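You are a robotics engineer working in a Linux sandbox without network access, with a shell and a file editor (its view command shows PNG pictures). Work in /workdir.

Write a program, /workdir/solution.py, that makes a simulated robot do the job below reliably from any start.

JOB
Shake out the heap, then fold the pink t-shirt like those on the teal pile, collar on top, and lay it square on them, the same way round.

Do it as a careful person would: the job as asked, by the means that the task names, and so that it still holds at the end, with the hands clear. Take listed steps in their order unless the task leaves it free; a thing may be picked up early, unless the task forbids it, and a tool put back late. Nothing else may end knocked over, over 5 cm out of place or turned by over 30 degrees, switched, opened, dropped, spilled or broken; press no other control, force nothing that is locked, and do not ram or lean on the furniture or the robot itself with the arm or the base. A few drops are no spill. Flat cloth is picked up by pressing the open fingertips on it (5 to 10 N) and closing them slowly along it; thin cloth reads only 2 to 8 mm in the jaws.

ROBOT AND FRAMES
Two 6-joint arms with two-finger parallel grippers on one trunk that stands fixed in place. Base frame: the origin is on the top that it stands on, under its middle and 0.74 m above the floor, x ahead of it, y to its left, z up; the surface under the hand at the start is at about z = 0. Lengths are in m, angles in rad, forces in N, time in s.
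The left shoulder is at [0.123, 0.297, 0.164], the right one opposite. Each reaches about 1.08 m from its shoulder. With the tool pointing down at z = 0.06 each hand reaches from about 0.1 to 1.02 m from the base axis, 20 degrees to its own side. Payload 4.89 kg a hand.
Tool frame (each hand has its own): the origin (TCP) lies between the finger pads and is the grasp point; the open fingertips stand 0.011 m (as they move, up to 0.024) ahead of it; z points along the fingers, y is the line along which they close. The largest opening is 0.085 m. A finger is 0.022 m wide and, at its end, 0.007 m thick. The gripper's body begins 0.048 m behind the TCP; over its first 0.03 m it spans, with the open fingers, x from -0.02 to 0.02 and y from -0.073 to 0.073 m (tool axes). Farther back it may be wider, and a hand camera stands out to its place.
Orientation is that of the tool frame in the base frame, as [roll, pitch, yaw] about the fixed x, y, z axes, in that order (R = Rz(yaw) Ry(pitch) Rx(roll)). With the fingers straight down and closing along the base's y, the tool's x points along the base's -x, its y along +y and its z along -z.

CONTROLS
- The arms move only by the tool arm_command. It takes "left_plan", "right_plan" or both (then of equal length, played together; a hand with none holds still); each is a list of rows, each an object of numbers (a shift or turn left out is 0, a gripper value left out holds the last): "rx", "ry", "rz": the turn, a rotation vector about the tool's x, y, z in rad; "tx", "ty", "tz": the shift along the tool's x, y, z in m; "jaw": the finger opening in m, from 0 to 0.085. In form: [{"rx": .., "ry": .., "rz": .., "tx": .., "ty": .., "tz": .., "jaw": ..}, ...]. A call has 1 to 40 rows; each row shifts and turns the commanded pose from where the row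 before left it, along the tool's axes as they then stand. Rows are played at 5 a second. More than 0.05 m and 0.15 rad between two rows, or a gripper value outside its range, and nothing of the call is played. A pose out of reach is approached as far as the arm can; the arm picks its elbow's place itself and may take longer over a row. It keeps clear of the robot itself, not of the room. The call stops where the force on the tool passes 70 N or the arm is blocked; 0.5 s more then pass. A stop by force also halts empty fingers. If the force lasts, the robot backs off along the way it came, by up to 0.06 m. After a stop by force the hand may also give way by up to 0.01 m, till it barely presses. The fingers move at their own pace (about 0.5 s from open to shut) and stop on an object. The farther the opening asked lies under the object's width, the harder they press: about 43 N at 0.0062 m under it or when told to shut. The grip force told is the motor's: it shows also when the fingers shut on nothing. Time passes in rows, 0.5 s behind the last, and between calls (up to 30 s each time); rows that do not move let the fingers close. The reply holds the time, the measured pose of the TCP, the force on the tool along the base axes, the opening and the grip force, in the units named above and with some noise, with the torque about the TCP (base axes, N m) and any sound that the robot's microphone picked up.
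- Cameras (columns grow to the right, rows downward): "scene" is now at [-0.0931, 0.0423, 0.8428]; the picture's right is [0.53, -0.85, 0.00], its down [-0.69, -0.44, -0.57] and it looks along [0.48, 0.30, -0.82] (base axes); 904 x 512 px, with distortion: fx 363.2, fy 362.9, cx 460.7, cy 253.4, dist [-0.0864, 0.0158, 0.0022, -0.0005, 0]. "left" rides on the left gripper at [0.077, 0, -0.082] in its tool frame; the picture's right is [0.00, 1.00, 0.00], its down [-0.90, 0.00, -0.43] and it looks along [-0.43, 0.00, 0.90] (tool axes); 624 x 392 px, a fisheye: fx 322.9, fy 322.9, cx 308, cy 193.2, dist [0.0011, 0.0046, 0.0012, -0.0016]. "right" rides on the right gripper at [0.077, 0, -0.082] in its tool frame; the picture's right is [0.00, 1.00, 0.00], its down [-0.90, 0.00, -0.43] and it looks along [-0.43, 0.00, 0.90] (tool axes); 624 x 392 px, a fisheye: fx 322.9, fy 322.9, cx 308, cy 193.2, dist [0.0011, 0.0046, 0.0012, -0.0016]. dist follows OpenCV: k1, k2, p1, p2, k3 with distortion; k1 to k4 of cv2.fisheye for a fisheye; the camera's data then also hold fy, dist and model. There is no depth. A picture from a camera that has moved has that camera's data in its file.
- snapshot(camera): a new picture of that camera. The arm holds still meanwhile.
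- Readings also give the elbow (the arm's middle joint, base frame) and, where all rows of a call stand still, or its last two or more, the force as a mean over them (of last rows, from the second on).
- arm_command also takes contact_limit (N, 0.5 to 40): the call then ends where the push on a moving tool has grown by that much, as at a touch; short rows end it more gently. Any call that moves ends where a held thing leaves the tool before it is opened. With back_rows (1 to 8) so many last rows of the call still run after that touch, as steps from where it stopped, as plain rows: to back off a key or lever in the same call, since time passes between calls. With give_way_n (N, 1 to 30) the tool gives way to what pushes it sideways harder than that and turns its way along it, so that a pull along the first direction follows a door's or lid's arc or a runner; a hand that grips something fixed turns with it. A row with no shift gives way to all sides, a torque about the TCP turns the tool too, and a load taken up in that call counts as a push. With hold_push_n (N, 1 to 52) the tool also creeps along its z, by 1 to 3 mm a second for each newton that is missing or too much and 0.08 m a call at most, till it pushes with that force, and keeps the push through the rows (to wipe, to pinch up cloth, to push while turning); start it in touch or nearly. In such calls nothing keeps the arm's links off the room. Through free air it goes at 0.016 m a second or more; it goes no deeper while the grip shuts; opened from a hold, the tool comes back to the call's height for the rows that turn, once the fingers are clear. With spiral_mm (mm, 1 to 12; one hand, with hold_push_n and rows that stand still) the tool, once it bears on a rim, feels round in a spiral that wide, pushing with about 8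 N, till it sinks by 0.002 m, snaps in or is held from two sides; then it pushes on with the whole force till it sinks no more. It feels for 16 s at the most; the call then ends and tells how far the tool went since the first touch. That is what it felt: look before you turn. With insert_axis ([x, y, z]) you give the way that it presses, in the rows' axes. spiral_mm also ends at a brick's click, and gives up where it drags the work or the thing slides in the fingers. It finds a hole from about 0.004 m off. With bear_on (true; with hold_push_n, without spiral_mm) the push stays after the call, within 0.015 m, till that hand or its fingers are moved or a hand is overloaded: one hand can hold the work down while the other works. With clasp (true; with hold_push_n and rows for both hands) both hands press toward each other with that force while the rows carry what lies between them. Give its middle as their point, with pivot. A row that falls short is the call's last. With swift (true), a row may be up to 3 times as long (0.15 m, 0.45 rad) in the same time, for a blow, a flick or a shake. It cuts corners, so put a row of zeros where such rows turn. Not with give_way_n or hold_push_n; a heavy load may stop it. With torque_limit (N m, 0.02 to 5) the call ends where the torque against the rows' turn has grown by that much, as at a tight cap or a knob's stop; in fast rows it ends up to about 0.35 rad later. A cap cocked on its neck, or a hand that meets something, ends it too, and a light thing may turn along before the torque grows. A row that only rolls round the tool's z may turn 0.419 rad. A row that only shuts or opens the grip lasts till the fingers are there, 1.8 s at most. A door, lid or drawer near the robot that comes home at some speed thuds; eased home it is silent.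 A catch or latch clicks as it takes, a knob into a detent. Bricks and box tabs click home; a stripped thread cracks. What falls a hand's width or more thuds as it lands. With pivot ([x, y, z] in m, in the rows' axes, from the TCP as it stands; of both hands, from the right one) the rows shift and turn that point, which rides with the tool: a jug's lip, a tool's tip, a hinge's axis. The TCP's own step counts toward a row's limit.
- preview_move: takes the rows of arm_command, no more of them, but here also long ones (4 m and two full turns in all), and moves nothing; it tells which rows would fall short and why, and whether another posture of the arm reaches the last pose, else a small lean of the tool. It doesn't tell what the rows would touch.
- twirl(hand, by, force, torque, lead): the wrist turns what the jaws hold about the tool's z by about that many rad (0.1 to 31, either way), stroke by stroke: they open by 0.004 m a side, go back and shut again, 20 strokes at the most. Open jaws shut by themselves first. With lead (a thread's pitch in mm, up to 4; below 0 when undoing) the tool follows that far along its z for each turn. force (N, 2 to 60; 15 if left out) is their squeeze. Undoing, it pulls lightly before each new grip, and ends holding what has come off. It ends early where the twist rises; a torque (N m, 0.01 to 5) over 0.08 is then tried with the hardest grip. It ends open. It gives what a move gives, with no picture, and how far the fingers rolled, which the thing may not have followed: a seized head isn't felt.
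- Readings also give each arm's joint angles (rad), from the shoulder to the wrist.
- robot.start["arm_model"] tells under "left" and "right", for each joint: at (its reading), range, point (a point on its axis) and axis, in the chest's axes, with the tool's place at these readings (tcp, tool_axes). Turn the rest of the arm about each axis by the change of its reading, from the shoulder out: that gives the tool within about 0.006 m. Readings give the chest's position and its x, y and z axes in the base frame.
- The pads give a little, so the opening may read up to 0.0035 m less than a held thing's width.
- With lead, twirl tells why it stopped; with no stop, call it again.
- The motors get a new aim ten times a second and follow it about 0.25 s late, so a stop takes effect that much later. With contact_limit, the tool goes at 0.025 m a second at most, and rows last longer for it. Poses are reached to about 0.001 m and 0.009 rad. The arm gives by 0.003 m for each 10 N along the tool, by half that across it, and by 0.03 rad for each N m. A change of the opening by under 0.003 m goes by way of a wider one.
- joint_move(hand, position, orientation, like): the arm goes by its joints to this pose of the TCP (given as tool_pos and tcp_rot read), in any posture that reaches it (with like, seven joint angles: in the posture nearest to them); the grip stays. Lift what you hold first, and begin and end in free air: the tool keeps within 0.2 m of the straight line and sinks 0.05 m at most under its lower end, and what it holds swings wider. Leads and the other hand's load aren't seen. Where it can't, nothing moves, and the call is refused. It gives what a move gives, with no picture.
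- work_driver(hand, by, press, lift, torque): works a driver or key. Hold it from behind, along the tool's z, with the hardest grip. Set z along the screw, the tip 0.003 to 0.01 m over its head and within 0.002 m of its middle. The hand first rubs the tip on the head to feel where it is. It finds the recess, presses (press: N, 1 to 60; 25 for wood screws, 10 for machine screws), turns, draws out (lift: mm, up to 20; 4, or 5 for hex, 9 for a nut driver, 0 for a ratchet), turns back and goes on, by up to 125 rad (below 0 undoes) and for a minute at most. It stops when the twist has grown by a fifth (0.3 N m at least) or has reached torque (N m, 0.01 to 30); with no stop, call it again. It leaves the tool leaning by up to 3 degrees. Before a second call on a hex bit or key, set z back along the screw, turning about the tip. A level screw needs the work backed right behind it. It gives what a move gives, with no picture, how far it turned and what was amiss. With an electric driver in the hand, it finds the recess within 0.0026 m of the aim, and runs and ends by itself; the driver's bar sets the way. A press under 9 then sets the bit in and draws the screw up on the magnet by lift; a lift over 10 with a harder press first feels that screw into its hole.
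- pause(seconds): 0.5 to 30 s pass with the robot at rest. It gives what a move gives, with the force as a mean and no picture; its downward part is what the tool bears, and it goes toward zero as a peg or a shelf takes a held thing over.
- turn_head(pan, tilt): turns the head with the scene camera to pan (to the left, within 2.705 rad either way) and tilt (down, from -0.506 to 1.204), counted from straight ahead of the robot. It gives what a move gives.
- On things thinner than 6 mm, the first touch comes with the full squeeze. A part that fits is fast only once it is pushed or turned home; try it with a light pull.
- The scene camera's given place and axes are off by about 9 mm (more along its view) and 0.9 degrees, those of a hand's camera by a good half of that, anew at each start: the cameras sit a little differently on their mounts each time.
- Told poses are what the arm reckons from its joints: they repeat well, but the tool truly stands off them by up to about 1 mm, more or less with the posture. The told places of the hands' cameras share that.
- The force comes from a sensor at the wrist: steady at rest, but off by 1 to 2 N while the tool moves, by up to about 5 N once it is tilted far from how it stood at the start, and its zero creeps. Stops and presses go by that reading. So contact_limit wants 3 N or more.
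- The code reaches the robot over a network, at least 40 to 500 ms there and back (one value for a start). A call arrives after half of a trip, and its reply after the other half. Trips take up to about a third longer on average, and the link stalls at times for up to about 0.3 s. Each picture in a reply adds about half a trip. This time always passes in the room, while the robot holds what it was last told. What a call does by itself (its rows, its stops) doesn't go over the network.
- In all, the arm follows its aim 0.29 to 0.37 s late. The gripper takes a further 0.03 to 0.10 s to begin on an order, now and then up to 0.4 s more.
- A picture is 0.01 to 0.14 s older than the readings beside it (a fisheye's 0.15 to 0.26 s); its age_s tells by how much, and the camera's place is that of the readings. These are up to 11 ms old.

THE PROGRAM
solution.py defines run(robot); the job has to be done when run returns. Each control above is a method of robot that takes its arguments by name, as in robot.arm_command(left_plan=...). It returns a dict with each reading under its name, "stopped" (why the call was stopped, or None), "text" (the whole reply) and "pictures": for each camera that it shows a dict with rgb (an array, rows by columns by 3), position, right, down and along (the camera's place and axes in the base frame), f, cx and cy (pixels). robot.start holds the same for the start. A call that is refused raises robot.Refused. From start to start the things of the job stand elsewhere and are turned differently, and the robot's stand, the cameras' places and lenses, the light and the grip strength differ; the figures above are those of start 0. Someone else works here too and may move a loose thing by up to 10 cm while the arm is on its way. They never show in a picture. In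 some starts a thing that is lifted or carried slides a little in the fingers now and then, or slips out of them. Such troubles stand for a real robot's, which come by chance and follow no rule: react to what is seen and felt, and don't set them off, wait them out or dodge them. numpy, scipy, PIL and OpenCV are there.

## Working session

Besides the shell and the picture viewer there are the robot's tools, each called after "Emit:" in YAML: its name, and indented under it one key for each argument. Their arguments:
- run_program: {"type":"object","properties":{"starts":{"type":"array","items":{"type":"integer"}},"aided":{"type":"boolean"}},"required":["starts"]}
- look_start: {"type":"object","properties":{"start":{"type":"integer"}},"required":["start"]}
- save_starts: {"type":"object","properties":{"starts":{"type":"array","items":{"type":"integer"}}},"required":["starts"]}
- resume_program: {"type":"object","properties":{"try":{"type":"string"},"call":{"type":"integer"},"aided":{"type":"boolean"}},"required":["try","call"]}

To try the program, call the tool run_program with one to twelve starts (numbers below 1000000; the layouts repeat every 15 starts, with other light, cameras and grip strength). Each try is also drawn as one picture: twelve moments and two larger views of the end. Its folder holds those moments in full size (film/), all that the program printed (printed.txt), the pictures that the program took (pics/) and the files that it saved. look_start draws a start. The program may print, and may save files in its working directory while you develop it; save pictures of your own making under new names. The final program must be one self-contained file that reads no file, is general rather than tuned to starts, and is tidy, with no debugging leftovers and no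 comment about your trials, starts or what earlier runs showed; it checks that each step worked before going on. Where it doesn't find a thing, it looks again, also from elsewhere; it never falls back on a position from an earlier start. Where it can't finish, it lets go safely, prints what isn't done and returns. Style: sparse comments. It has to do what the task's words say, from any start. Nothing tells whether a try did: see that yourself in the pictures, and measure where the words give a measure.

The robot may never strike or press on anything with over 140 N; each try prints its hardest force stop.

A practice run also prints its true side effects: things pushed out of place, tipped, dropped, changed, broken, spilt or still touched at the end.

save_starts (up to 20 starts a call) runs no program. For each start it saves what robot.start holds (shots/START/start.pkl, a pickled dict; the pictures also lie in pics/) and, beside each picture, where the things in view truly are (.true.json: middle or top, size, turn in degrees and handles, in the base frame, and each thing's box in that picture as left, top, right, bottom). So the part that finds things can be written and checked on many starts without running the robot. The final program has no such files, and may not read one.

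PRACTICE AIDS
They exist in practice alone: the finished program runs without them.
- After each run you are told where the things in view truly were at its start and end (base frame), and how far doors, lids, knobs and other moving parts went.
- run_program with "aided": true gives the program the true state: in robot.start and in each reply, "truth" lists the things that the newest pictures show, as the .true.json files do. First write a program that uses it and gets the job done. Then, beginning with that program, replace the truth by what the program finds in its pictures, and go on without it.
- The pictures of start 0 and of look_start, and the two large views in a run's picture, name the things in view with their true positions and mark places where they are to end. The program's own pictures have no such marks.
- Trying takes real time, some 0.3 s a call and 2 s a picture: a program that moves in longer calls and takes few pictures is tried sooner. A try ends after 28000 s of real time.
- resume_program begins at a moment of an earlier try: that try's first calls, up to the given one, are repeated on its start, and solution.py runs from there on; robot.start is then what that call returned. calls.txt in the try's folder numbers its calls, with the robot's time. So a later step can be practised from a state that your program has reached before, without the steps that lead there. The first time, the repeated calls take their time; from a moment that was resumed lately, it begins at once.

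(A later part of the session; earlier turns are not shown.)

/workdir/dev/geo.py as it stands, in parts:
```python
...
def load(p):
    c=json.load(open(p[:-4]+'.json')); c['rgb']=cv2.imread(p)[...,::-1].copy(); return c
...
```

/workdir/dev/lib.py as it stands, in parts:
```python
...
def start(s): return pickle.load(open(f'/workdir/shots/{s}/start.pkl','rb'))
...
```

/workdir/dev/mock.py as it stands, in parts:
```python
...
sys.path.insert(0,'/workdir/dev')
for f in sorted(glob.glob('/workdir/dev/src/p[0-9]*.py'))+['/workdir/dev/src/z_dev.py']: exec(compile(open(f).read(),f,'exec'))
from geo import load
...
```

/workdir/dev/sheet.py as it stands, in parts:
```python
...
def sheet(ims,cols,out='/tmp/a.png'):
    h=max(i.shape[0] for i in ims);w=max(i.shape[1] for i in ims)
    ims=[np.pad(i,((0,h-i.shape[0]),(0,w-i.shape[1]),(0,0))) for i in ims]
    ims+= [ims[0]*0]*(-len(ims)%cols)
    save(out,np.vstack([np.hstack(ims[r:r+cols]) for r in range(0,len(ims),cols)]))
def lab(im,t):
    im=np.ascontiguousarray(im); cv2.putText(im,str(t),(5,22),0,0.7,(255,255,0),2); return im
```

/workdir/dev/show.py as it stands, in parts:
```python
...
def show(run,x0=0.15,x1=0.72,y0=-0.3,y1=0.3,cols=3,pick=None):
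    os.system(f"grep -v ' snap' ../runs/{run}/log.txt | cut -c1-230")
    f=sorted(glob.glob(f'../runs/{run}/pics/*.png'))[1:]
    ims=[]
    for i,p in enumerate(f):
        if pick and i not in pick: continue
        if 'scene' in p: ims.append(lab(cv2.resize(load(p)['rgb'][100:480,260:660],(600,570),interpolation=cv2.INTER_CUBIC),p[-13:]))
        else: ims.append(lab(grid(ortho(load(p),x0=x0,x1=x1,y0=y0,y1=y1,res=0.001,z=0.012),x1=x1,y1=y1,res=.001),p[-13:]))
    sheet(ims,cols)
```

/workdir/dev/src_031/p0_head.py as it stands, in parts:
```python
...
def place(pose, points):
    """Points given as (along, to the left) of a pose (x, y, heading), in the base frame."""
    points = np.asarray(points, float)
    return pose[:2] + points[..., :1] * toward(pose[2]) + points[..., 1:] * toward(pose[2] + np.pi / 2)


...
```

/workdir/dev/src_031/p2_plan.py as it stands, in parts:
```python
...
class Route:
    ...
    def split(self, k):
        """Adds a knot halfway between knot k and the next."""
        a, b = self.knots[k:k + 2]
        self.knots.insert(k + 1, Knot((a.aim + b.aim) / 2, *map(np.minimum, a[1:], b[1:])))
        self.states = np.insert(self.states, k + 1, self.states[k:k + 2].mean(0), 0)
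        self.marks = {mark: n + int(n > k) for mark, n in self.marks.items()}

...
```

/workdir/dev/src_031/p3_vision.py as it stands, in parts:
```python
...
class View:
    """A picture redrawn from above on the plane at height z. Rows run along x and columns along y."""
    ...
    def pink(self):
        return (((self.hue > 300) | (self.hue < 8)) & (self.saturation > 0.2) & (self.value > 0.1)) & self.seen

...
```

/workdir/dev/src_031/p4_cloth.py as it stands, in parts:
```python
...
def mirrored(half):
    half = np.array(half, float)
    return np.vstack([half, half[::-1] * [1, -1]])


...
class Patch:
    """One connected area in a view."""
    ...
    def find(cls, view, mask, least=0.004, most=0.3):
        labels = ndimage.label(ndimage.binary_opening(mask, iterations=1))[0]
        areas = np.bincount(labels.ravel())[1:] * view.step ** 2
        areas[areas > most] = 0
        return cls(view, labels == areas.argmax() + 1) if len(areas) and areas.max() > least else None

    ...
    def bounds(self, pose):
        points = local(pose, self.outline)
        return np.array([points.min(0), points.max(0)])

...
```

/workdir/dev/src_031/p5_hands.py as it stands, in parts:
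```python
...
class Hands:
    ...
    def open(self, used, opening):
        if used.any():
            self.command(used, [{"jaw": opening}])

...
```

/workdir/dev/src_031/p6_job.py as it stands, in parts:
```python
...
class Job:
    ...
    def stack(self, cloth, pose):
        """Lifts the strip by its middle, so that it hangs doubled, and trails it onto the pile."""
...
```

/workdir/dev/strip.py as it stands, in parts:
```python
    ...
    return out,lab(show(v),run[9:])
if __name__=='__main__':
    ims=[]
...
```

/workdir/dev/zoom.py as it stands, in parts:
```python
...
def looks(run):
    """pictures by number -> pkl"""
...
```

Emit:
run_program:
  starts: [210,211,212,213,214,200,202,204,206,207,208,209]

```text
start 210: the program ran to its end; ended at 264 s after 128 calls; force stops 0; side effects: none; picture: runs/031_start210/film.png
truly, at the start (base frame, m): pink t-shirt middle [0.362, 0.413, 0.032], its own corners (two of the hem, then the upper outer ends) [[0.281, 0.382, 0.002], [0.353, 0.416, 0.002], [0.429, 0.326, 0.001], [0.291, 0.474, 0.001]], the middle of its top edge [0.455, 0.404, 0.002], 20% lying open; stick pin leaflet middle [0.574, 0.815, 0.353], turned -90.0 degrees; charm display leaflet middle [0.574, 0.815, 0.053], turned -90.0 degrees
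truly, at the end (base frame, m): pink t-shirt middle [0.121, -0.167, 0.056], its own corners (two of the hem, then the upper outer ends) [[0.218, -0.151, 0.046], [0.191, -0.198, 0.053], [0.183, -0.147, 0.063], [0.142, -0.195, 0.057]], the middle of its top edge [0.228, -0.185, 0.043], 27% lying open; folded teal t-shirt middle [0.129, -0.175, 0.031], turned -100.0 degrees; folded teal t-shirt middle [0.139, -0.178, 0.01], turned -102.0 degrees
The shirt lies folded on the pile.

start 211: the program ran to its end; ended at 1379 s after 705 calls; force stops 0; side effects: haul tee is still touched; picture: runs/031_start211/film.png
truly, at the start (base frame, m): pink t-shirt middle [0.323, 0.31, 0.032], its own corners (two of the hem, then the upper outer ends) [[0.238, 0.319, 0.002], [0.317, 0.316, 0.001], [0.342, 0.201, 0.001], [0.29, 0.397, 0.001]], the middle of its top edge [0.402, 0.258, 0.002], 21% lying open; stick pin leaflet middle [0.574, 0.815, 0.353], turned -90.0 degrees; charm display leaflet middle [0.574, 0.815, 0.053], turned -90.0 degrees
truly, at the end (base frame, m): pink t-shirt middle [0.101, -0.205, 0.055], its own corners (two of the hem, then the upper outer ends) [[0.189, -0.226, 0.052], [0.148, -0.337, 0.048], [0.163, -0.207, 0.057], [0.138, -0.248, 0.05]], the middle of its top edge [0.21, -0.235, 0.043], 30% lying open; folded teal t-shirt middle [0.104, -0.209, 0.031], turned -110.0 degrees
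The shirt lies folded on the pile.

start 212: the program ran to its end; ended at 239 s after 127 calls; force stops 0; side effects: none; picture: runs/031_start212/film.png
truly, at the start (base frame, m): pink t-shirt middle [0.298, 0.306, 0.032], its own corners (two of the hem, then the upper outer ends) [[0.212, 0.295, 0.002], [0.29, 0.311, 0.001], [0.342, 0.205, 0.001], [0.244, 0.383, 0.001]], the middle of its top edge [0.387, 0.275, 0.002], 20% lying open; stick pin leaflet middle [0.524, 0.765, 0.353], turned -90.0 degrees; charm display leaflet middle [0.524, 0.765, 0.053], turned -90.0 degrees
truly, at the end (base frame, m): pink t-shirt middle [0.047, -0.194, 0.056], its own corners (two of the hem, then the upper outer ends) [[0.142, -0.162, 0.049], [0.134, -0.204, 0.055], [0.116, -0.191, 0.06], [0.092, -0.217, 0.058]], the middle of its top edge [0.151, -0.194, 0.044], 28% lying open; folded teal t-shirt middle [0.062, -0.189, 0.031], turned -87.0 degrees; folded teal t-shirt middle [0.072, -0.183, 0.01], turned -90.0 degrees
The shirt lies folded on the pile.

start 213: the program ran to its end; ended at 842 s after 445 calls; force stops 0; side effects: none; picture: runs/031_start213/film.png
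truly, at the start (base frame, m): pink t-shirt middle [0.377, 0.464, 0.032], its own corners (two of the hem, then the upper outer ends) [[0.291, 0.455, 0.002], [0.37, 0.468, 0.002], [0.418, 0.361, 0.001], [0.326, 0.541, 0.001]], the middle of its top edge [0.465, 0.429, 0.002], 20% lying open; stick pin leaflet middle [0.574, 0.865, 0.353], turned -90.0 degrees; folded teal t-shirt middle [0.162, -0.194, 0.031], turned -100.0 degrees; folded teal t-shirt middle [0.172, -0.197, 0.01], turned -103.0 degrees
truly, at the end (base frame, m): pink t-shirt middle [0.155, -0.187, 0.057], its own corners (two of the hem, then the upper outer ends) [[0.247, -0.163, 0.062], [0.231, -0.258, 0.061], [0.203, -0.164, 0.064], [0.196, -0.212, 0.046]], the middle of its top edge [0.258, -0.213, 0.046], 27% lying open; folded teal t-shirt middle [0.162, -0.194, 0.031], turned -100.0 degrees; folded teal t-shirt middle [0.172, -0.197, 0.01], turned -103.0 degrees
The shirt lies folded on the pile.

start 214: the program ran to its end; ended at 632 s after 303 calls; force stops 0; side effects: none; picture: runs/031_start214/film.png
truly, at the start (base frame, m): pink t-shirt middle [0.382, 0.395, 0.032], its own corners (two of the hem, then the upper outer ends) [[0.298, 0.376, 0.002], [0.374, 0.398, 0.002], [0.435, 0.298, 0.001], [0.322, 0.466, 0.001]], the middle of its top edge [0.473, 0.371, 0.002], 21% lying open; stick pin leaflet middle [0.574, 0.815, 0.353], turned -90.0 degrees; charm display leaflet middle [0.574, 0.815, 0.053], turned -90.0 degrees
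truly, at the end (base frame, m): pink t-shirt middle [0.102, -0.2, 0.056], its own corners (two of the hem, then the upper outer ends) [[0.193, -0.168, 0.05], [0.186, -0.279, 0.055], [0.16, -0.186, 0.061], [0.149, -0.231, 0.047]], the middle of its top edge [0.213, -0.189, 0.043], 29% lying open; folded teal t-shirt middle [0.112, -0.207, 0.031], turned -87.0 degrees
The shirt lies folded on the pile.

start 200: the program ran to its end; ended at 238 s after 143 calls; force stops 0; side effects: none; picture: runs/031_start200/film.png
truly, at the start (base frame, m): pink t-shirt middle [0.279, 0.415, 0.032], its own corners (two of the hem, then the upper outer ends) [[0.193, 0.41, 0.002], [0.271, 0.42, 0.001], [0.316, 0.311, 0.001], [0.23, 0.495, 0.001]], the middle of its top edge [0.365, 0.378, 0.002], 21% lying open; stick pin leaflet middle [0.474, 0.815, 0.353], turned -90.0 degrees
truly, at the end (base frame, m): pink t-shirt middle [-0.04, -0.182, 0.058], its own corners (two of the hem, then the upper outer ends) [[0.044, -0.15, 0.046], [0.016, -0.228, 0.056], [0.024, -0.17, 0.06], [-0.005, -0.208, 0.05]], the middle of its top edge [0.067, -0.174, 0.043], 27% lying open; folded teal t-shirt middle [-0.028, -0.183, 0.031], turned -88.0 degrees; folded teal t-shirt middle [-0.018, -0.179, 0.01], turned -91.0 degrees
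The shirt lies folded on the pile.

start 202: the program ran to its end; ended at 220 s after 128 calls; force stops 0; side effects: none; picture: runs/031_start202/film.png
truly, at the start (base frame, m): pink t-shirt middle [0.505, -0.511, 0.032], its own corners (two of the hem, then the upper outer ends) [[0.572, -0.456, 0.002], [0.514, -0.51, 0.002], [0.415, -0.447, 0.001], [0.59, -0.548, 0.001]], the middle of its top edge [0.413, -0.529, 0.002], 21% lying open; folded teal t-shirt middle [0.337, -0.007, 0.031], turned 131.0 degrees; folded teal t-shirt middle [0.329, -0.013, 0.01], turned 128.0 degrees
truly, at the end (base frame, m): pink t-shirt middle [0.335, -0.004, 0.056], its own corners (two of the hem, then the upper outer ends) [[0.293, -0.072, 0.067], [0.22, 0.001, 0.048], [0.315, -0.05, 0.061], [0.281, -0.036, 0.051]], the middle of its top edge [0.252, -0.075, 0.043], 28% lying open; folded teal t-shirt middle [0.337, -0.007, 0.031], turned 131.0 degrees; folded teal t-shirt middle [0.329, -0.013, 0.01], turned 128.0 degrees
The shirt lies folded on the pile.

start 204: the program ran to its end; ended at 231 s after 132 calls; force stops 0; side effects: none; picture: runs/031_start204/film.png
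truly, at the start (base frame, m): pink t-shirt middle [0.351, 0.427, 0.032], its own corners (two of the hem, then the upper outer ends) [[0.266, 0.442, 0.002], [0.345, 0.433, 0.002], [0.362, 0.317, 0.001], [0.323, 0.516, 0.001]], the middle of its top edge [0.426, 0.37, 0.002], 21% lying open; stick pin leaflet middle [0.524, 0.865, 0.353], turned -90.0 degrees
truly, at the end (base frame, m): pink t-shirt middle [0.088, -0.202, 0.056], its own corners (two of the hem, then the upper outer ends) [[0.184, -0.163, 0.047], [0.2, -0.238, 0.049], [0.128, -0.171, 0.064], [0.124, -0.227, 0.054]], the middle of its top edge [0.191, -0.186, 0.047], 26% lying open; folded teal t-shirt middle [0.096, -0.197, 0.031], turned -81.0 degrees; folded teal t-shirt middle [0.108, -0.185, 0.01], turned -83.0 degrees
The shirt lies folded on the pile.

start 206: the program ran to its end; ended at 1309 s after 627 calls; force stops 0; side effects: none; picture: runs/031_start206/film.png
truly, at the start (base frame, m): pink t-shirt middle [0.587, -0.486, 0.032], its own corners (two of the hem, then the upper outer ends) [[0.661, -0.441, 0.002], [0.596, -0.486, 0.002], [0.506, -0.41, 0.001], [0.667, -0.534, 0.001]], the middle of its top edge [0.493, -0.492, 0.002], 21% lying open; folded teal t-shirt middle [0.263, 0.037, 0.031], turned 105.0 degrees; folded teal t-shirt middle [0.259, 0.029, 0.01], turned 102.0 degrees
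truly, at the end (base frame, m): pink t-shirt middle [0.264, 0.041, 0.055], its own corners (two of the hem, then the upper outer ends) [[0.193, 0.005, 0.063], [0.148, 0.089, 0.045], [0.224, 0.015, 0.062], [0.209, 0.051, 0.047]], the middle of its top edge [0.161, 0.012, 0.043], 28% lying open; folded teal t-shirt middle [0.264, 0.037, 0.031], turned 105.0 degrees; folded teal t-shirt middle [0.259, 0.029, 0.01], turned 102.0 degrees
Trying again: a move ended early: stopped in row 7 (right hand): the held thing left the tool; the commanded pose is now the measured one
The shirt lies folded on the pile.

start 207: the program ran to its end; ended at 729 s after 375 calls; force stops 0; side effects: none; picture: runs/031_start207/film.png
truly, at the start (base frame, m): pink t-shirt middle [0.459, -0.504, 0.032], its own corners (two of the hem, then the upper outer ends) [[0.526, -0.45, 0.002], [0.468, -0.504, 0.002], [0.369, -0.441, 0.001], [0.544, -0.541, 0.001]], the middle of its top edge [0.367, -0.523, 0.002], 20% lying open; folded teal t-shirt middle [0.274, 0.032, 0.031], turned 148.0 degrees; folded teal t-shirt middle [0.275, 0.016, 0.01], turned 145.0 degrees
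truly, at the end (base frame, m): pink t-shirt middle [0.271, 0.044, 0.056], its own corners (two of the hem, then the upper outer ends) [[0.243, -0.053, 0.049], [0.187, -0.015, 0.051], [0.261, -0.006, 0.067], [0.247, 0.013, 0.051]], the middle of its top edge [0.213, -0.047, 0.044], 27% lying open; folded teal t-shirt middle [0.274, 0.032, 0.031], turned 148.0 degrees; folded teal t-shirt middle [0.275, 0.016, 0.01], turned 145.0 degrees
The shirt lies folded on the pile.

start 208: the program ran to its end; ended at 520 s after 253 calls; force stops 0; side effects: none; picture: runs/031_start208/film.png
truly, at the start (base frame, m): pink t-shirt middle [0.291, 0.413, 0.032], its own corners (two of the hem, then the upper outer ends) [[0.205, 0.41, 0.002], [0.284, 0.418, 0.002], [0.326, 0.309, 0.001], [0.244, 0.494, 0.001]], the middle of its top edge [0.376, 0.374, 0.002], 21% lying open; stick pin leaflet middle [0.574, 0.815, 0.353], turned -90.0 degrees; charm display leaflet middle [0.574, 0.815, 0.053], turned -90.0 degrees
truly, at the end (base frame, m): pink t-shirt middle [0.093, -0.169, 0.058], its own corners (two of the hem, then the upper outer ends) [[0.171, -0.162, 0.044], [0.128, -0.244, 0.046], [0.142, -0.172, 0.059], [0.133, -0.198, 0.047]], the middle of its top edge [0.174, -0.206, 0.043], 25% lying open; folded teal t-shirt middle [0.094, -0.183, 0.031], turned -104.0 degrees; folded teal t-shirt middle [0.104, -0.183, 0.01], turned -106.0 degrees
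Trying again: the cloth slipped out of the fingers
Trying again: a move ended early: stopped in row 5 (left hand): the held thing left the tool; the commanded pose is now the measured one
The shirt lies folded on the pile.

start 209: the program ran to its end; ended at 228 s after 128 calls; force stops 0; side effects: none; picture: runs/031_start209/film.png
truly, at the start (base frame, m): pink t-shirt middle [0.519, -0.528, 0.032], its own corners (two of the hem, then the upper outer ends) [[0.583, -0.471, 0.002], [0.527, -0.527, 0.002], [0.426, -0.468, 0.001], [0.606, -0.562, 0.001]], the middle of its top edge [0.427, -0.551, 0.002], 21% lying open; stick pin leaflet middle [0.666, -0.982, 0.353], turned 135.0 degrees; folded teal t-shirt middle [0.267, 0.057, 0.031], turned 121.0 degrees
truly, at the end (base frame, m): pink t-shirt middle [0.276, 0.05, 0.057], its own corners (two of the hem, then the upper outer ends) [[0.21, -0.046, 0.047], [0.195, 0.034, 0.053], [0.247, 0.008, 0.067], [0.23, 0.057, 0.057]], the middle of its top edge [0.19, -0.011, 0.043], 27% lying open; folded teal t-shirt middle [0.267, 0.057, 0.031], turned 121.0 degrees; folded teal t-shirt middle [0.259, 0.051, 0.01], turned 119.0 degrees
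The shirt lies folded on the pile.
```

View /workdir/runs/031_start211/film.png

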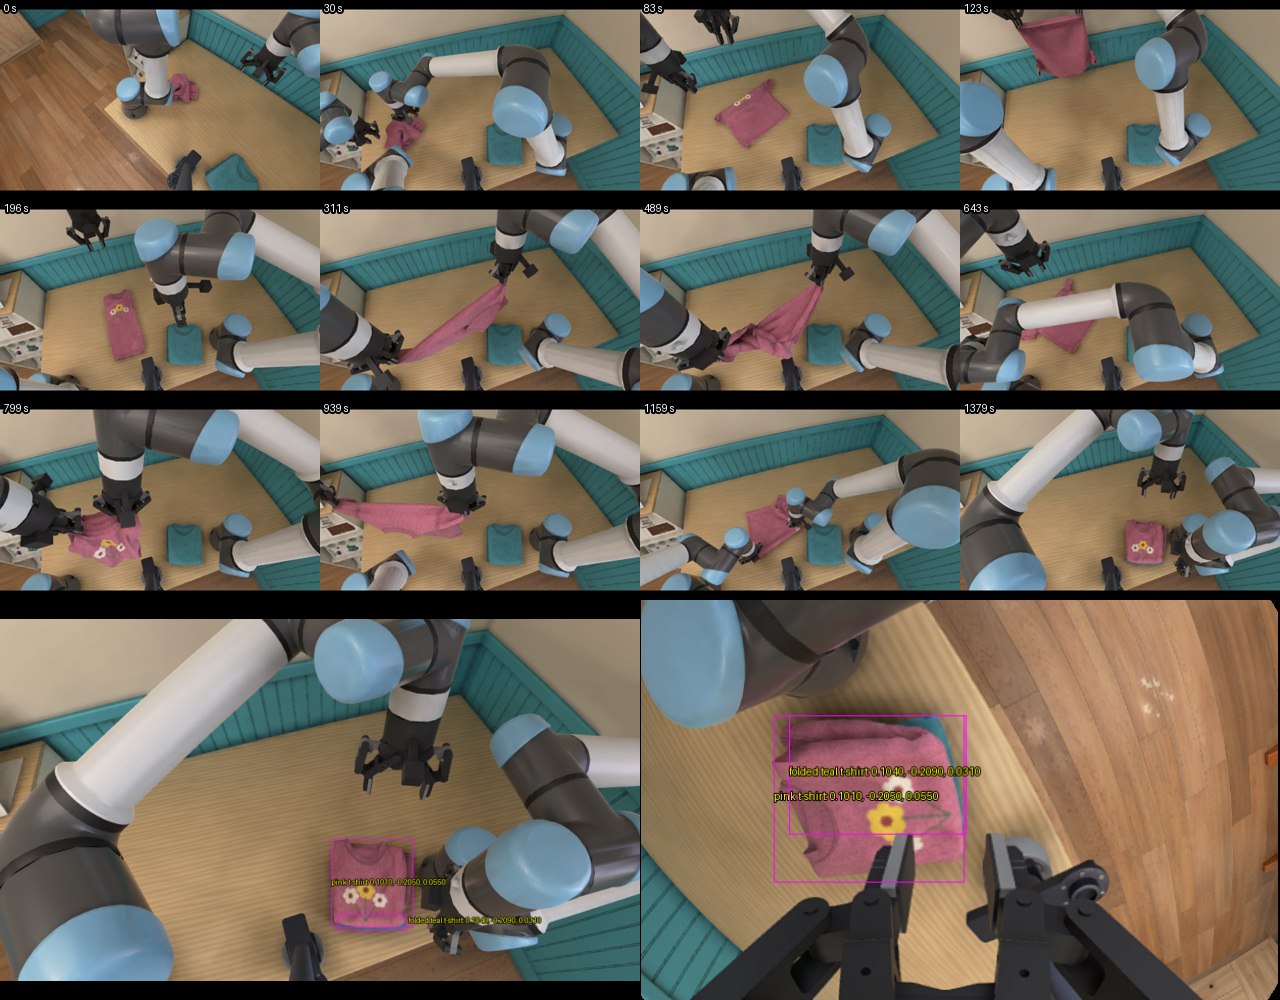

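```bash
cd /workdir/runs; ls 031_start211 031_start211/film; ls 031_start211/pics | tail -8; head -5 031_start211/calls.txt; tail -12 031_start211/calls.txt | cut -c1-200; cat ../dev/sheet.py; cat ../dev/geo.py | head -40
```

```text
031_start211:
calls.txt
film
film.png
pics
printed.txt
solution.py

031_start211/film:
00_0s.png
01_30s.png
02_83s.png
03_123s.png
04_196s.png
05_311s.png
06_489s.png
07_643s.png
08_799s.png
09_939s.png
10_1159s.png
11_1379s.png
750_right.json
750_right.png
753_left.json
753_left.png
754_right.json
754_right.png
765_left.json
765_left.png
1 1.9 s turn_head
2 2.0 s snapshot
3 3.9 s turn_head
4 4.0 s snapshot
5 5.8 s turn_head
694 1351.7 s snapshot
695 1351.9 s snapshot
696 1353.9 s arm_command
697 1357.3 s arm_command
698 1364.0 s arm_command
699 1368.6 s arm_command
700 1369.8 s arm_command
701 1372.4 s arm_command
702 1373.0 s preview_move
703 1377.6 s arm_command
704 1379.0 s arm_command
705 1379.1 s snapshot
import sys,glob
from geo import *
def sheet(ims,cols,out='/tmp/a.png'):
    h=max(i.shape[0] for i in ims);w=max(i.shape[1] for i in ims)
    ims=[np.pad(i,((0,h-i.shape[0]),(0,w-i.shape[1]),(0,0))) for i in ims]
    ims+= [ims[0]*0]*(-len(ims)%cols)
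    save(out,np.vstack([np.hstack(ims[r:r+cols]) for r in range(0,len(ims),cols)]))
def lab(im,t):
    im=np.ascontiguousarray(im); cv2.putText(im,str(t),(5,22),0,0.7,(255,255,0),2); return im
import numpy as np, cv2, json, pickle
def project(cam, pts):
    pts=np.asarray(pts,float)
    d=pts-np.asarray(cam['position'])
    x,y,z=d@np.asarray(cam['right']),d@np.asarray(cam['down']),d@np.asarray(cam['along'])
    k=cam['dist']
    if cam['model']=='fisheye':
        r=np.hypot(x,y)+1e-12; t=np.arctan2(r,z); t2=t*t
        s=t*(1+t2*(k[0]+t2*(k[1]+t2*(k[2]+t2*k[3]))))/r
        u,v=x*s,y*s; ok=t<1.15
    else:
        zz=np.maximum(z,1e-6); a,b=x/zz,y/zz; r2=a*a+b*b
        ok=(z>0.02)&(r2<2.6); r2=np.minimum(r2,3)
        g=1+r2*(k[0]+r2*(k[1]+r2*k[4]))
        u=a*g+2*k[2]*a*b+k[3]*(r2+2*a*a); v=b*g+k[2]*(r2+2*b*b)+2*k[3]*a*b
    u=np.where(ok,cam['f']*u+cam['cx'],-1e4); v=np.where(ok,cam['fy']*v+cam['cy'],-1e4)
    return np.stack([u,v],-1)
def load(p):
    c=json.load(open(p[:-4]+'.json')); c['rgb']=cv2.imread(p)[...,::-1].copy(); return c
def ortho(cam,x0=-0.3,x1=1.1,y0=-1.1,y1=1.1,res=0.002,z=0.0):
    xs=np.arange(x1,x0,-res); ys=np.arange(y1,y0,-res)
    P=np.stack([*np.meshgrid(xs,ys,indexing='ij'),np.full((len(xs),len(ys)),z)],-1)
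    uv=project(cam,P).astype(np.float32)
    return cv2.remap(cam['rgb'],uv[...,0],uv[...,1],cv2.INTER_CUBIC)
def grid(im,x1=1.1,y1=1.1,res=0.002,step=0.1):
    im=im.copy()
    for x in np.arange(-1,1.5,step):
        for y in np.arange(-1.5,1.5,step):
            p=(int(round((y1-y)/res)),int(round((x1-x)/res)))
            big=abs(x/0.5-round(x/0.5))<1e-3 and abs(y/0.5-round(y/0.5))<1e-3
            cv2.circle(im,p,3 if big else 1,(255,0,0) if big else (0,0,255),-1)
    return im
def save(p,rgb): cv2.imwrite(p,np.ascontiguousarray(rgb[...,::-1]))
```

View /workdir/runs/031_start211/film/11_1379s.png

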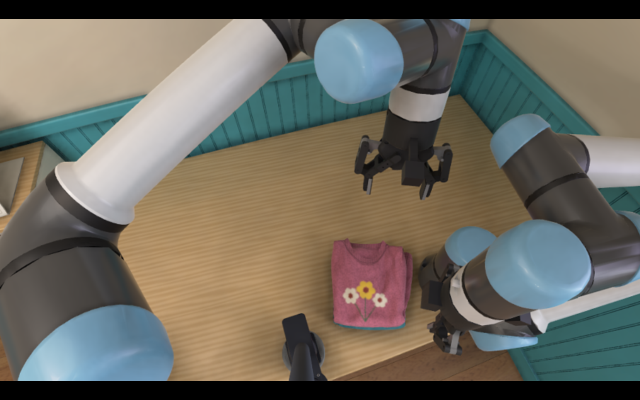

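```bash
cd /workdir/runs; ls 031_start211/pics | head -30; ls 031_start211/pics | wc -l; cat 031_start211/pics/765_left.json; echo; cat 031_start211/pics/754_right.json;  ls -la 031_start211/pics | tail -12; cd ../dev; python -c "
import pickle,numpy as np
s=pickle.load(open('/workdir/shots/1/start.pkl','rb'))
print(np.array(s['arm_model']['right']['point'])+s['chest position'])
"
```

```text
000_left.json
000_left.png
000_right.json
000_right.png
000_scene.json
000_scene.png
002_scene.json
002_scene.png
004_scene.json
004_scene.png
006_scene.json
006_scene.png
008_scene.json
008_scene.png
010_scene.json
010_scene.png
015_right.json
015_right.png
021_left.json
021_left.png
026_left.json
026_left.png
027_right.json
027_right.png
048_left.json
048_left.png
053_left.json
053_left.png
058_left.json
058_left.png
248
{"position": [0.1045, -0.2075, 0.4984], "right": [0.4214, 0.9068, -0.0027], "down": [0.8905, -0.4132, 0.1904], "along": [0.1716, -0.0827, -0.9817], "f": 322.9, "cx": 308.0, "cy": 193.2, "fy": 322.9, "dist": [0.0011, 0.0046, 0.0012, -0.0016], "model": "fisheye", "age_s": 0.178}
{"position": [0.3368, -0.0638, 0.2096], "right": [-0.9996, 0.0264, -0.0032], "down": [0.0187, 0.7846, 0.6197], "along": [0.0189, 0.6195, -0.7848], "f": 322.9, "cx": 308.0, "cy": 193.2, "fy": 322.9, "dist": [0.0011, 0.0046, 0.0012, -0.0016], "model": "fisheye", "age_s": 0.189}-rw-r--r-- 1 agent agent    275 Jan  1  1970 737_right.json
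-rw-r--r-- 1 agent agent 355097 Jan  1  1970 737_right.png
-rw-r--r-- 1 agent agent    272 Jan  1  1970 746_right.json
-rw-r--r-- 1 agent agent 365755 Jan  1  1970 746_right.png
-rw-r--r-- 1 agent agent    274 Jan  1  1970 750_right.json
-rw-r--r-- 1 agent agent 369147 Jan  1  1970 750_right.png
-rw-r--r-- 1 agent agent    277 Jan  1  1970 753_left.json
-rw-r--r-- 1 agent agent 385467 Jan  1  1970 753_left.png
-rw-r--r-- 1 agent agent    276 Jan  1  1970 754_right.json
-rw-r--r-- 1 agent agent 362555 Jan  1  1970 754_right.png
-rw-r--r-- 1 agent agent    277 Jan  1  1970 765_left.json
-rw-r--r-- 1 agent agent 389904 Jan  1  1970 765_left.png
[[ 0.06   -0.4199  0.1641]
 [-0.0218 -0.3088  0.1641]
 [-0.0218 -0.3088  0.1641]
 [ 0.1547 -0.3415  0.571 ]
 [ 0.4669 -0.1115  0.5134]
 [ 0.3915 -0.0093  0.5134]
 [ 0.4721  0.0501  0.4134]]
```

```bash
cd /workdir/dev; cat > fin.py <<'EOF'
"""Final top views of a run without logs: python fin.py 031 [starts]"""
import sys,glob,os,json
import numpy as np
for f in sorted(glob.glob('/workdir/dev/src/p[0-9]*.py')): exec(compile(open(f).read(),f,'exec'))
import geo
from sheet import sheet,lab
PILES={0:(0.129,-0.175,-100),1:(0.104,-0.209,-110),2:(0.062,-0.189,-87),3:(0.162,-0.194,-100),4:(0.112,-0.207,-87),5:(-0.028,-0.183,-88),7:(0.337,-0.007,131),8:(0.022,-0.189,-89),
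 9:(0.096,-0.197,-81),11:(0.264,0.037,105),12:(0.274,0.032,148),13:(0.094,-0.183,-104),14:(0.267,0.057,121),6:(0.162,-0.21,-86.3),10:(0.037,-0.174,-101.7)}
def px(view,p):
    n=view.xy.shape[0]; c=(np.asarray(p)-view.origin)/view.step
    return np.int32(np.round(np.stack([n-1-c[...,1],n-1-c[...,0]],-1)))
if __name__=='__main__':
    ims=[]; size=int(os.environ.get('SIZE',380)); half=float(os.environ.get('HALF',0.17))
    for d in sorted(glob.glob(f'/workdir/runs/{sys.argv[1]}*')):
        n=int(d.split('start')[1])
        if sys.argv[2:] and str(n) not in sys.argv[2:]: continue
        cam=geo.load(sorted(glob.glob(d+'/pics/*.png'),key=lambda f:int(os.path.basename(f).split('_')[0]))[-1])
        cam['position']=np.array(cam['position'])
        x,y,a=PILES[n%15]; P=np.array([x,y,np.radians(a+90)])
        v=View(cam,[],P,half,2*half/size,z=0.055); im=np.ascontiguousarray(np.clip(v.rgb,0,255).astype(np.uint8)[::-1,::-1])
        cv2.polylines(im,[px(v,place(P,mirrored([(0.1145,0.0945),(-0.1145,0.0945)])))],True,(255,255,0),1,cv2.LINE_AA)
        c=Patch.find(v,v.pink()); b=c.bounds(P)
        print(n,'x',(b[:,0]*1000).round(),'y',(b[:,1]*1000).round(),'size',(np.diff(b,axis=0)*1000).round())
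        ims.append(lab(im,n))
    sheet(ims,min(4,len(ims)))
EOF
python fin.py 031
```

```text
200 x [-127.  100.] y [-96. 105.] size [[227. 201.]]
202 x [-98. 121.] y [-108.  100.] size [[219. 208.]]
204 x [-123.  108.] y [-115.   89.] size [[231. 204.]]
206 x [-113.  112.] y [-112.   95.] size [[224. 207.]]
207 x [-109.  118.] y [-113.   84.] size [[227. 197.]]
208 x [-111.  112.] y [-87. 116.] size [[222. 203.]]
209 x [-102.  118.] y [-88. 108.] size [[219. 196.]]
210 x [-123.  111.] y [-104.   99.] size [[234. 203.]]
211 x [-116.  110.] y [-110.   99.] size [[226. 209.]]
212 x [-124.   95.] y [-106.   99.] size [[218. 205.]]
213 x [-118.  109.] y [-95. 100.] size [[228. 195.]]
214 x [-123.  103.] y [-99. 110.] size [[225. 209.]]
```

View /tmp/a.png

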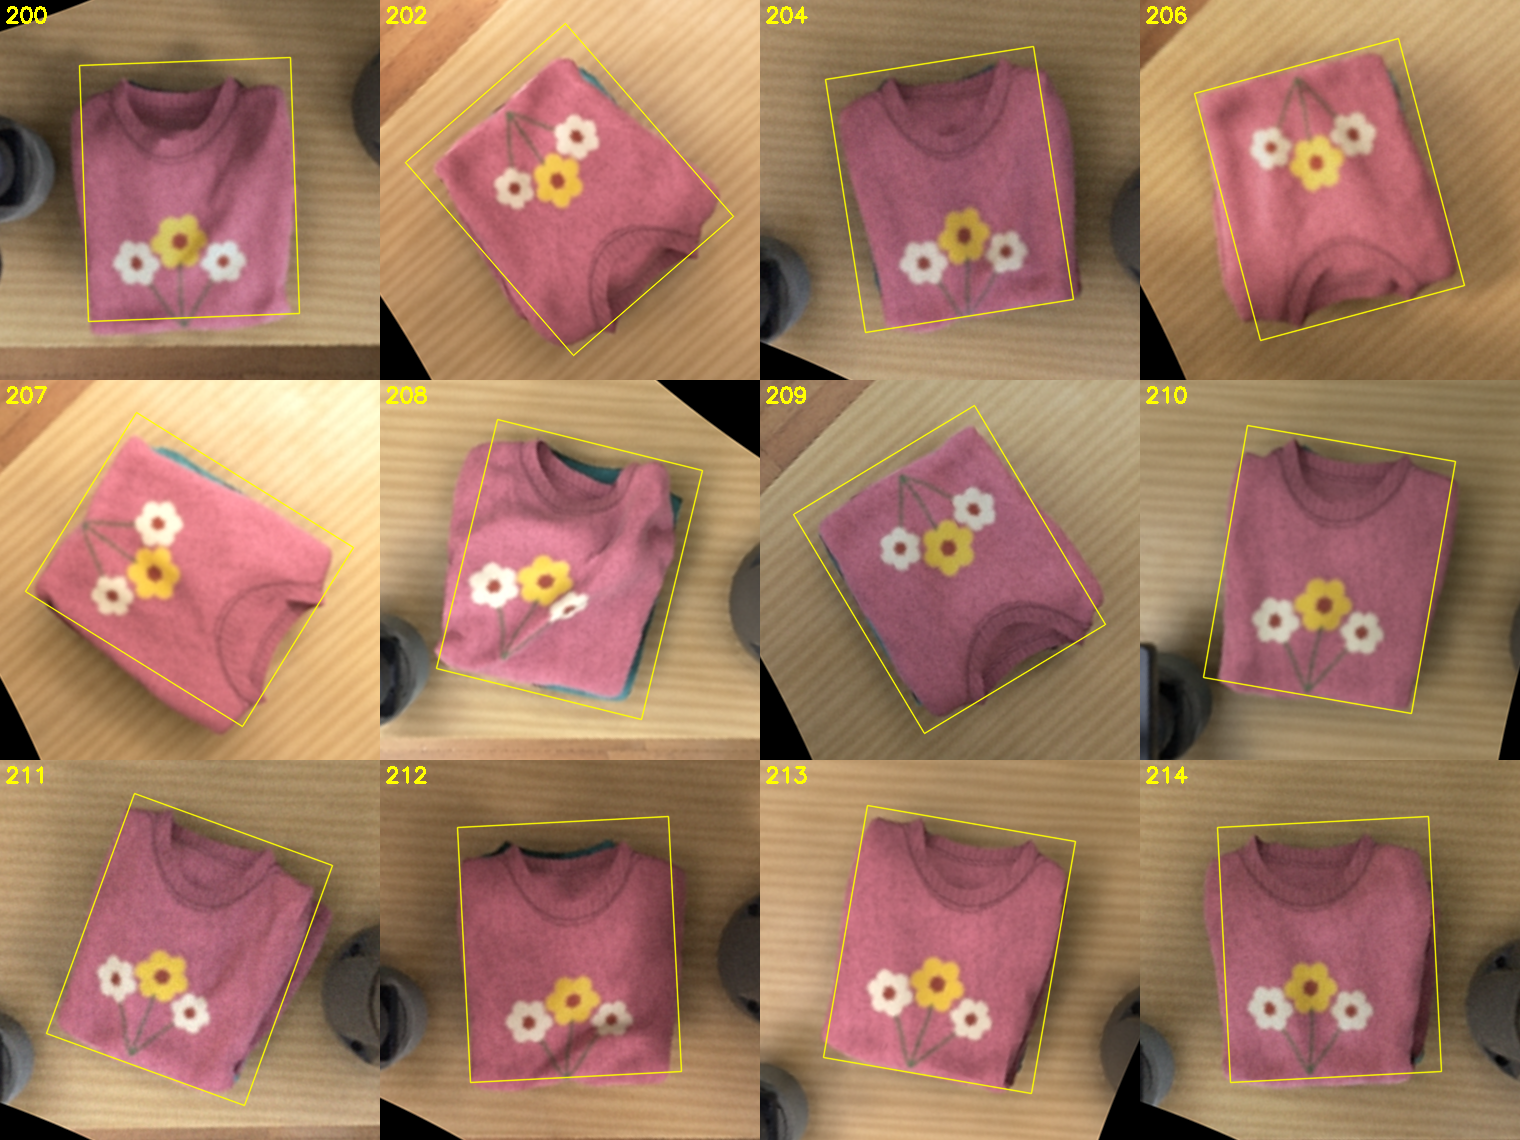

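View /workdir/runs/031_start211/pics/765_left.png

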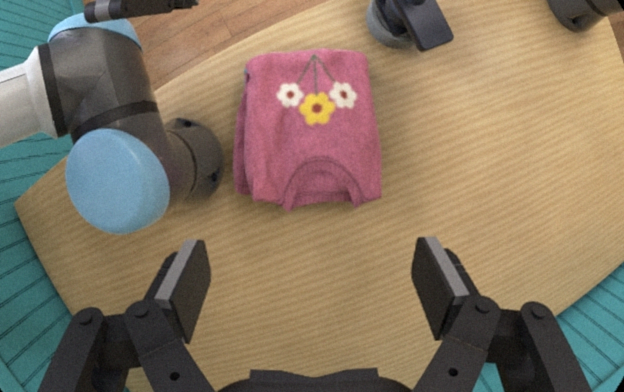

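```bash
cd /workdir/dev; cat > seq.py_ <<'EOF'
EOF
rm seq.py_; cat > looks.py <<'EOF'
"""All high looks of a run without logs: python looks.py 031_start208 [from [to]]"""
from fin import *
d=f'/workdir/runs/{sys.argv[1]}'; ims=[]
lo,hi=(list(map(int,sys.argv[2:]))+[0,9999][len(sys.argv)-2:])
for f in sorted(glob.glob(d+'/pics/*t.png'),key=lambda f:int(os.path.basename(f).split('_')[0])):
    n=int(os.path.basename(f).split('_')[0]); cam=geo.load(f); cam['position']=np.array(cam['position'])
    if cam['position'][2]<0.44 or not lo<=n<=hi or n==0: continue
    v=View(cam,[],cam['position'],0.33,0.66/300,z=0.01); ims.append(lab(np.clip(v.rgb,0,255).astype(np.uint8)[::-1,::-1],n))
sheet(ims,6); print(len(ims))
EOF
python looks.py 031_start208; cat ../runs/031_start208/printed.txt; awk '{printf "%s:%s:%s ",$1,$2,substr($4,1,4)}' ../runs/031_start208/calls.txt | tail -c 1500
```

```text
23
Trying again: the cloth slipped out of the fingers
Trying again: a move ended early: stopped in row 5 (left hand): the held thing left the tool; the commanded pose is now the measured one
The shirt lies folded on the pile.
154:305.9:snap 155:306.4:snap 156:309.4:arm_ 157:311.9:arm_ 158:316.5:arm_ 159:322.4:arm_ 160:323.5:arm_ 161:326.5:arm_ 162:327.7:prev 163:328.8:arm_ 164:331.6:paus 165:337.4:arm_ 166:338.8:arm_ 167:340.5:arm_ 168:341.5:prev 169:344.9:arm_ 170:346.4:arm_ 171:346.7:snap 172:348.5:prev 173:349.1:prev 174:352.5:arm_ 175:352.8:snap 176:353.2:snap 177:355.5:arm_ 178:359.1:arm_ 179:364.0:arm_ 180:365.9:arm_ 181:367.0:arm_ 182:370.0:arm_ 183:370.4:prev 184:371.6:arm_ 185:374.3:paus 186:380.9:arm_ 187:382.3:arm_ 188:384.2:arm_ 189:385.1:prev 190:388.5:arm_ 191:390.4:arm_ 192:390.7:snap 193:391.6:prev 194:392.1:prev 195:398.4:arm_ 196:398.7:snap 197:399.1:snap 198:401.5:arm_ 199:405.0:arm_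 200:410.0:arm_ 201:411.3:arm_ 202:414.1:arm_ 203:414.8:prev 204:417.8:arm_ 205:419.3:arm_ 206:419.6:snap 207:420.4:prev 208:420.8:prev 209:427.1:arm_ 210:427.4:snap 211:427.9:snap 212:430.2:arm_ 213:433.7:arm_ 214:438.8:arm_ 215:440.1:arm_ 216:442.9:arm_ 217:443.6:prev 218:446.6:arm_ 219:448.2:arm_ 220:448.4:snap 221:449.5:prev 222:452.2:arm_ 223:453.8:arm_ 224:454.1:snap 225:455.0:prev 226:455.6:prev 227:459.8:arm_ 228:460.1:snap 229:460.5:snap 230:462.9:arm_ 231:466.4:arm_ 232:473.7:arm_ 233:478.1:arm_ 234:479.5:arm_ 235:482.4:arm_ 236:483.4:prev 237:487.9:arm_ 238:489.5:arm_ 239:489.8:snap 240:493.2:prev 241:494.1:prev 242:501.4:arm_ 243:501.8:snap 244:502.2:snap 245:504.5:arm_ 246:508.2:arm_ 247:509.9:arm_ 248:511.2:arm_ 249:514.6:arm_ 250:515.5:prev 251:518.1:arm_ 252:519.6:arm_ 253:519.9:snap 
```

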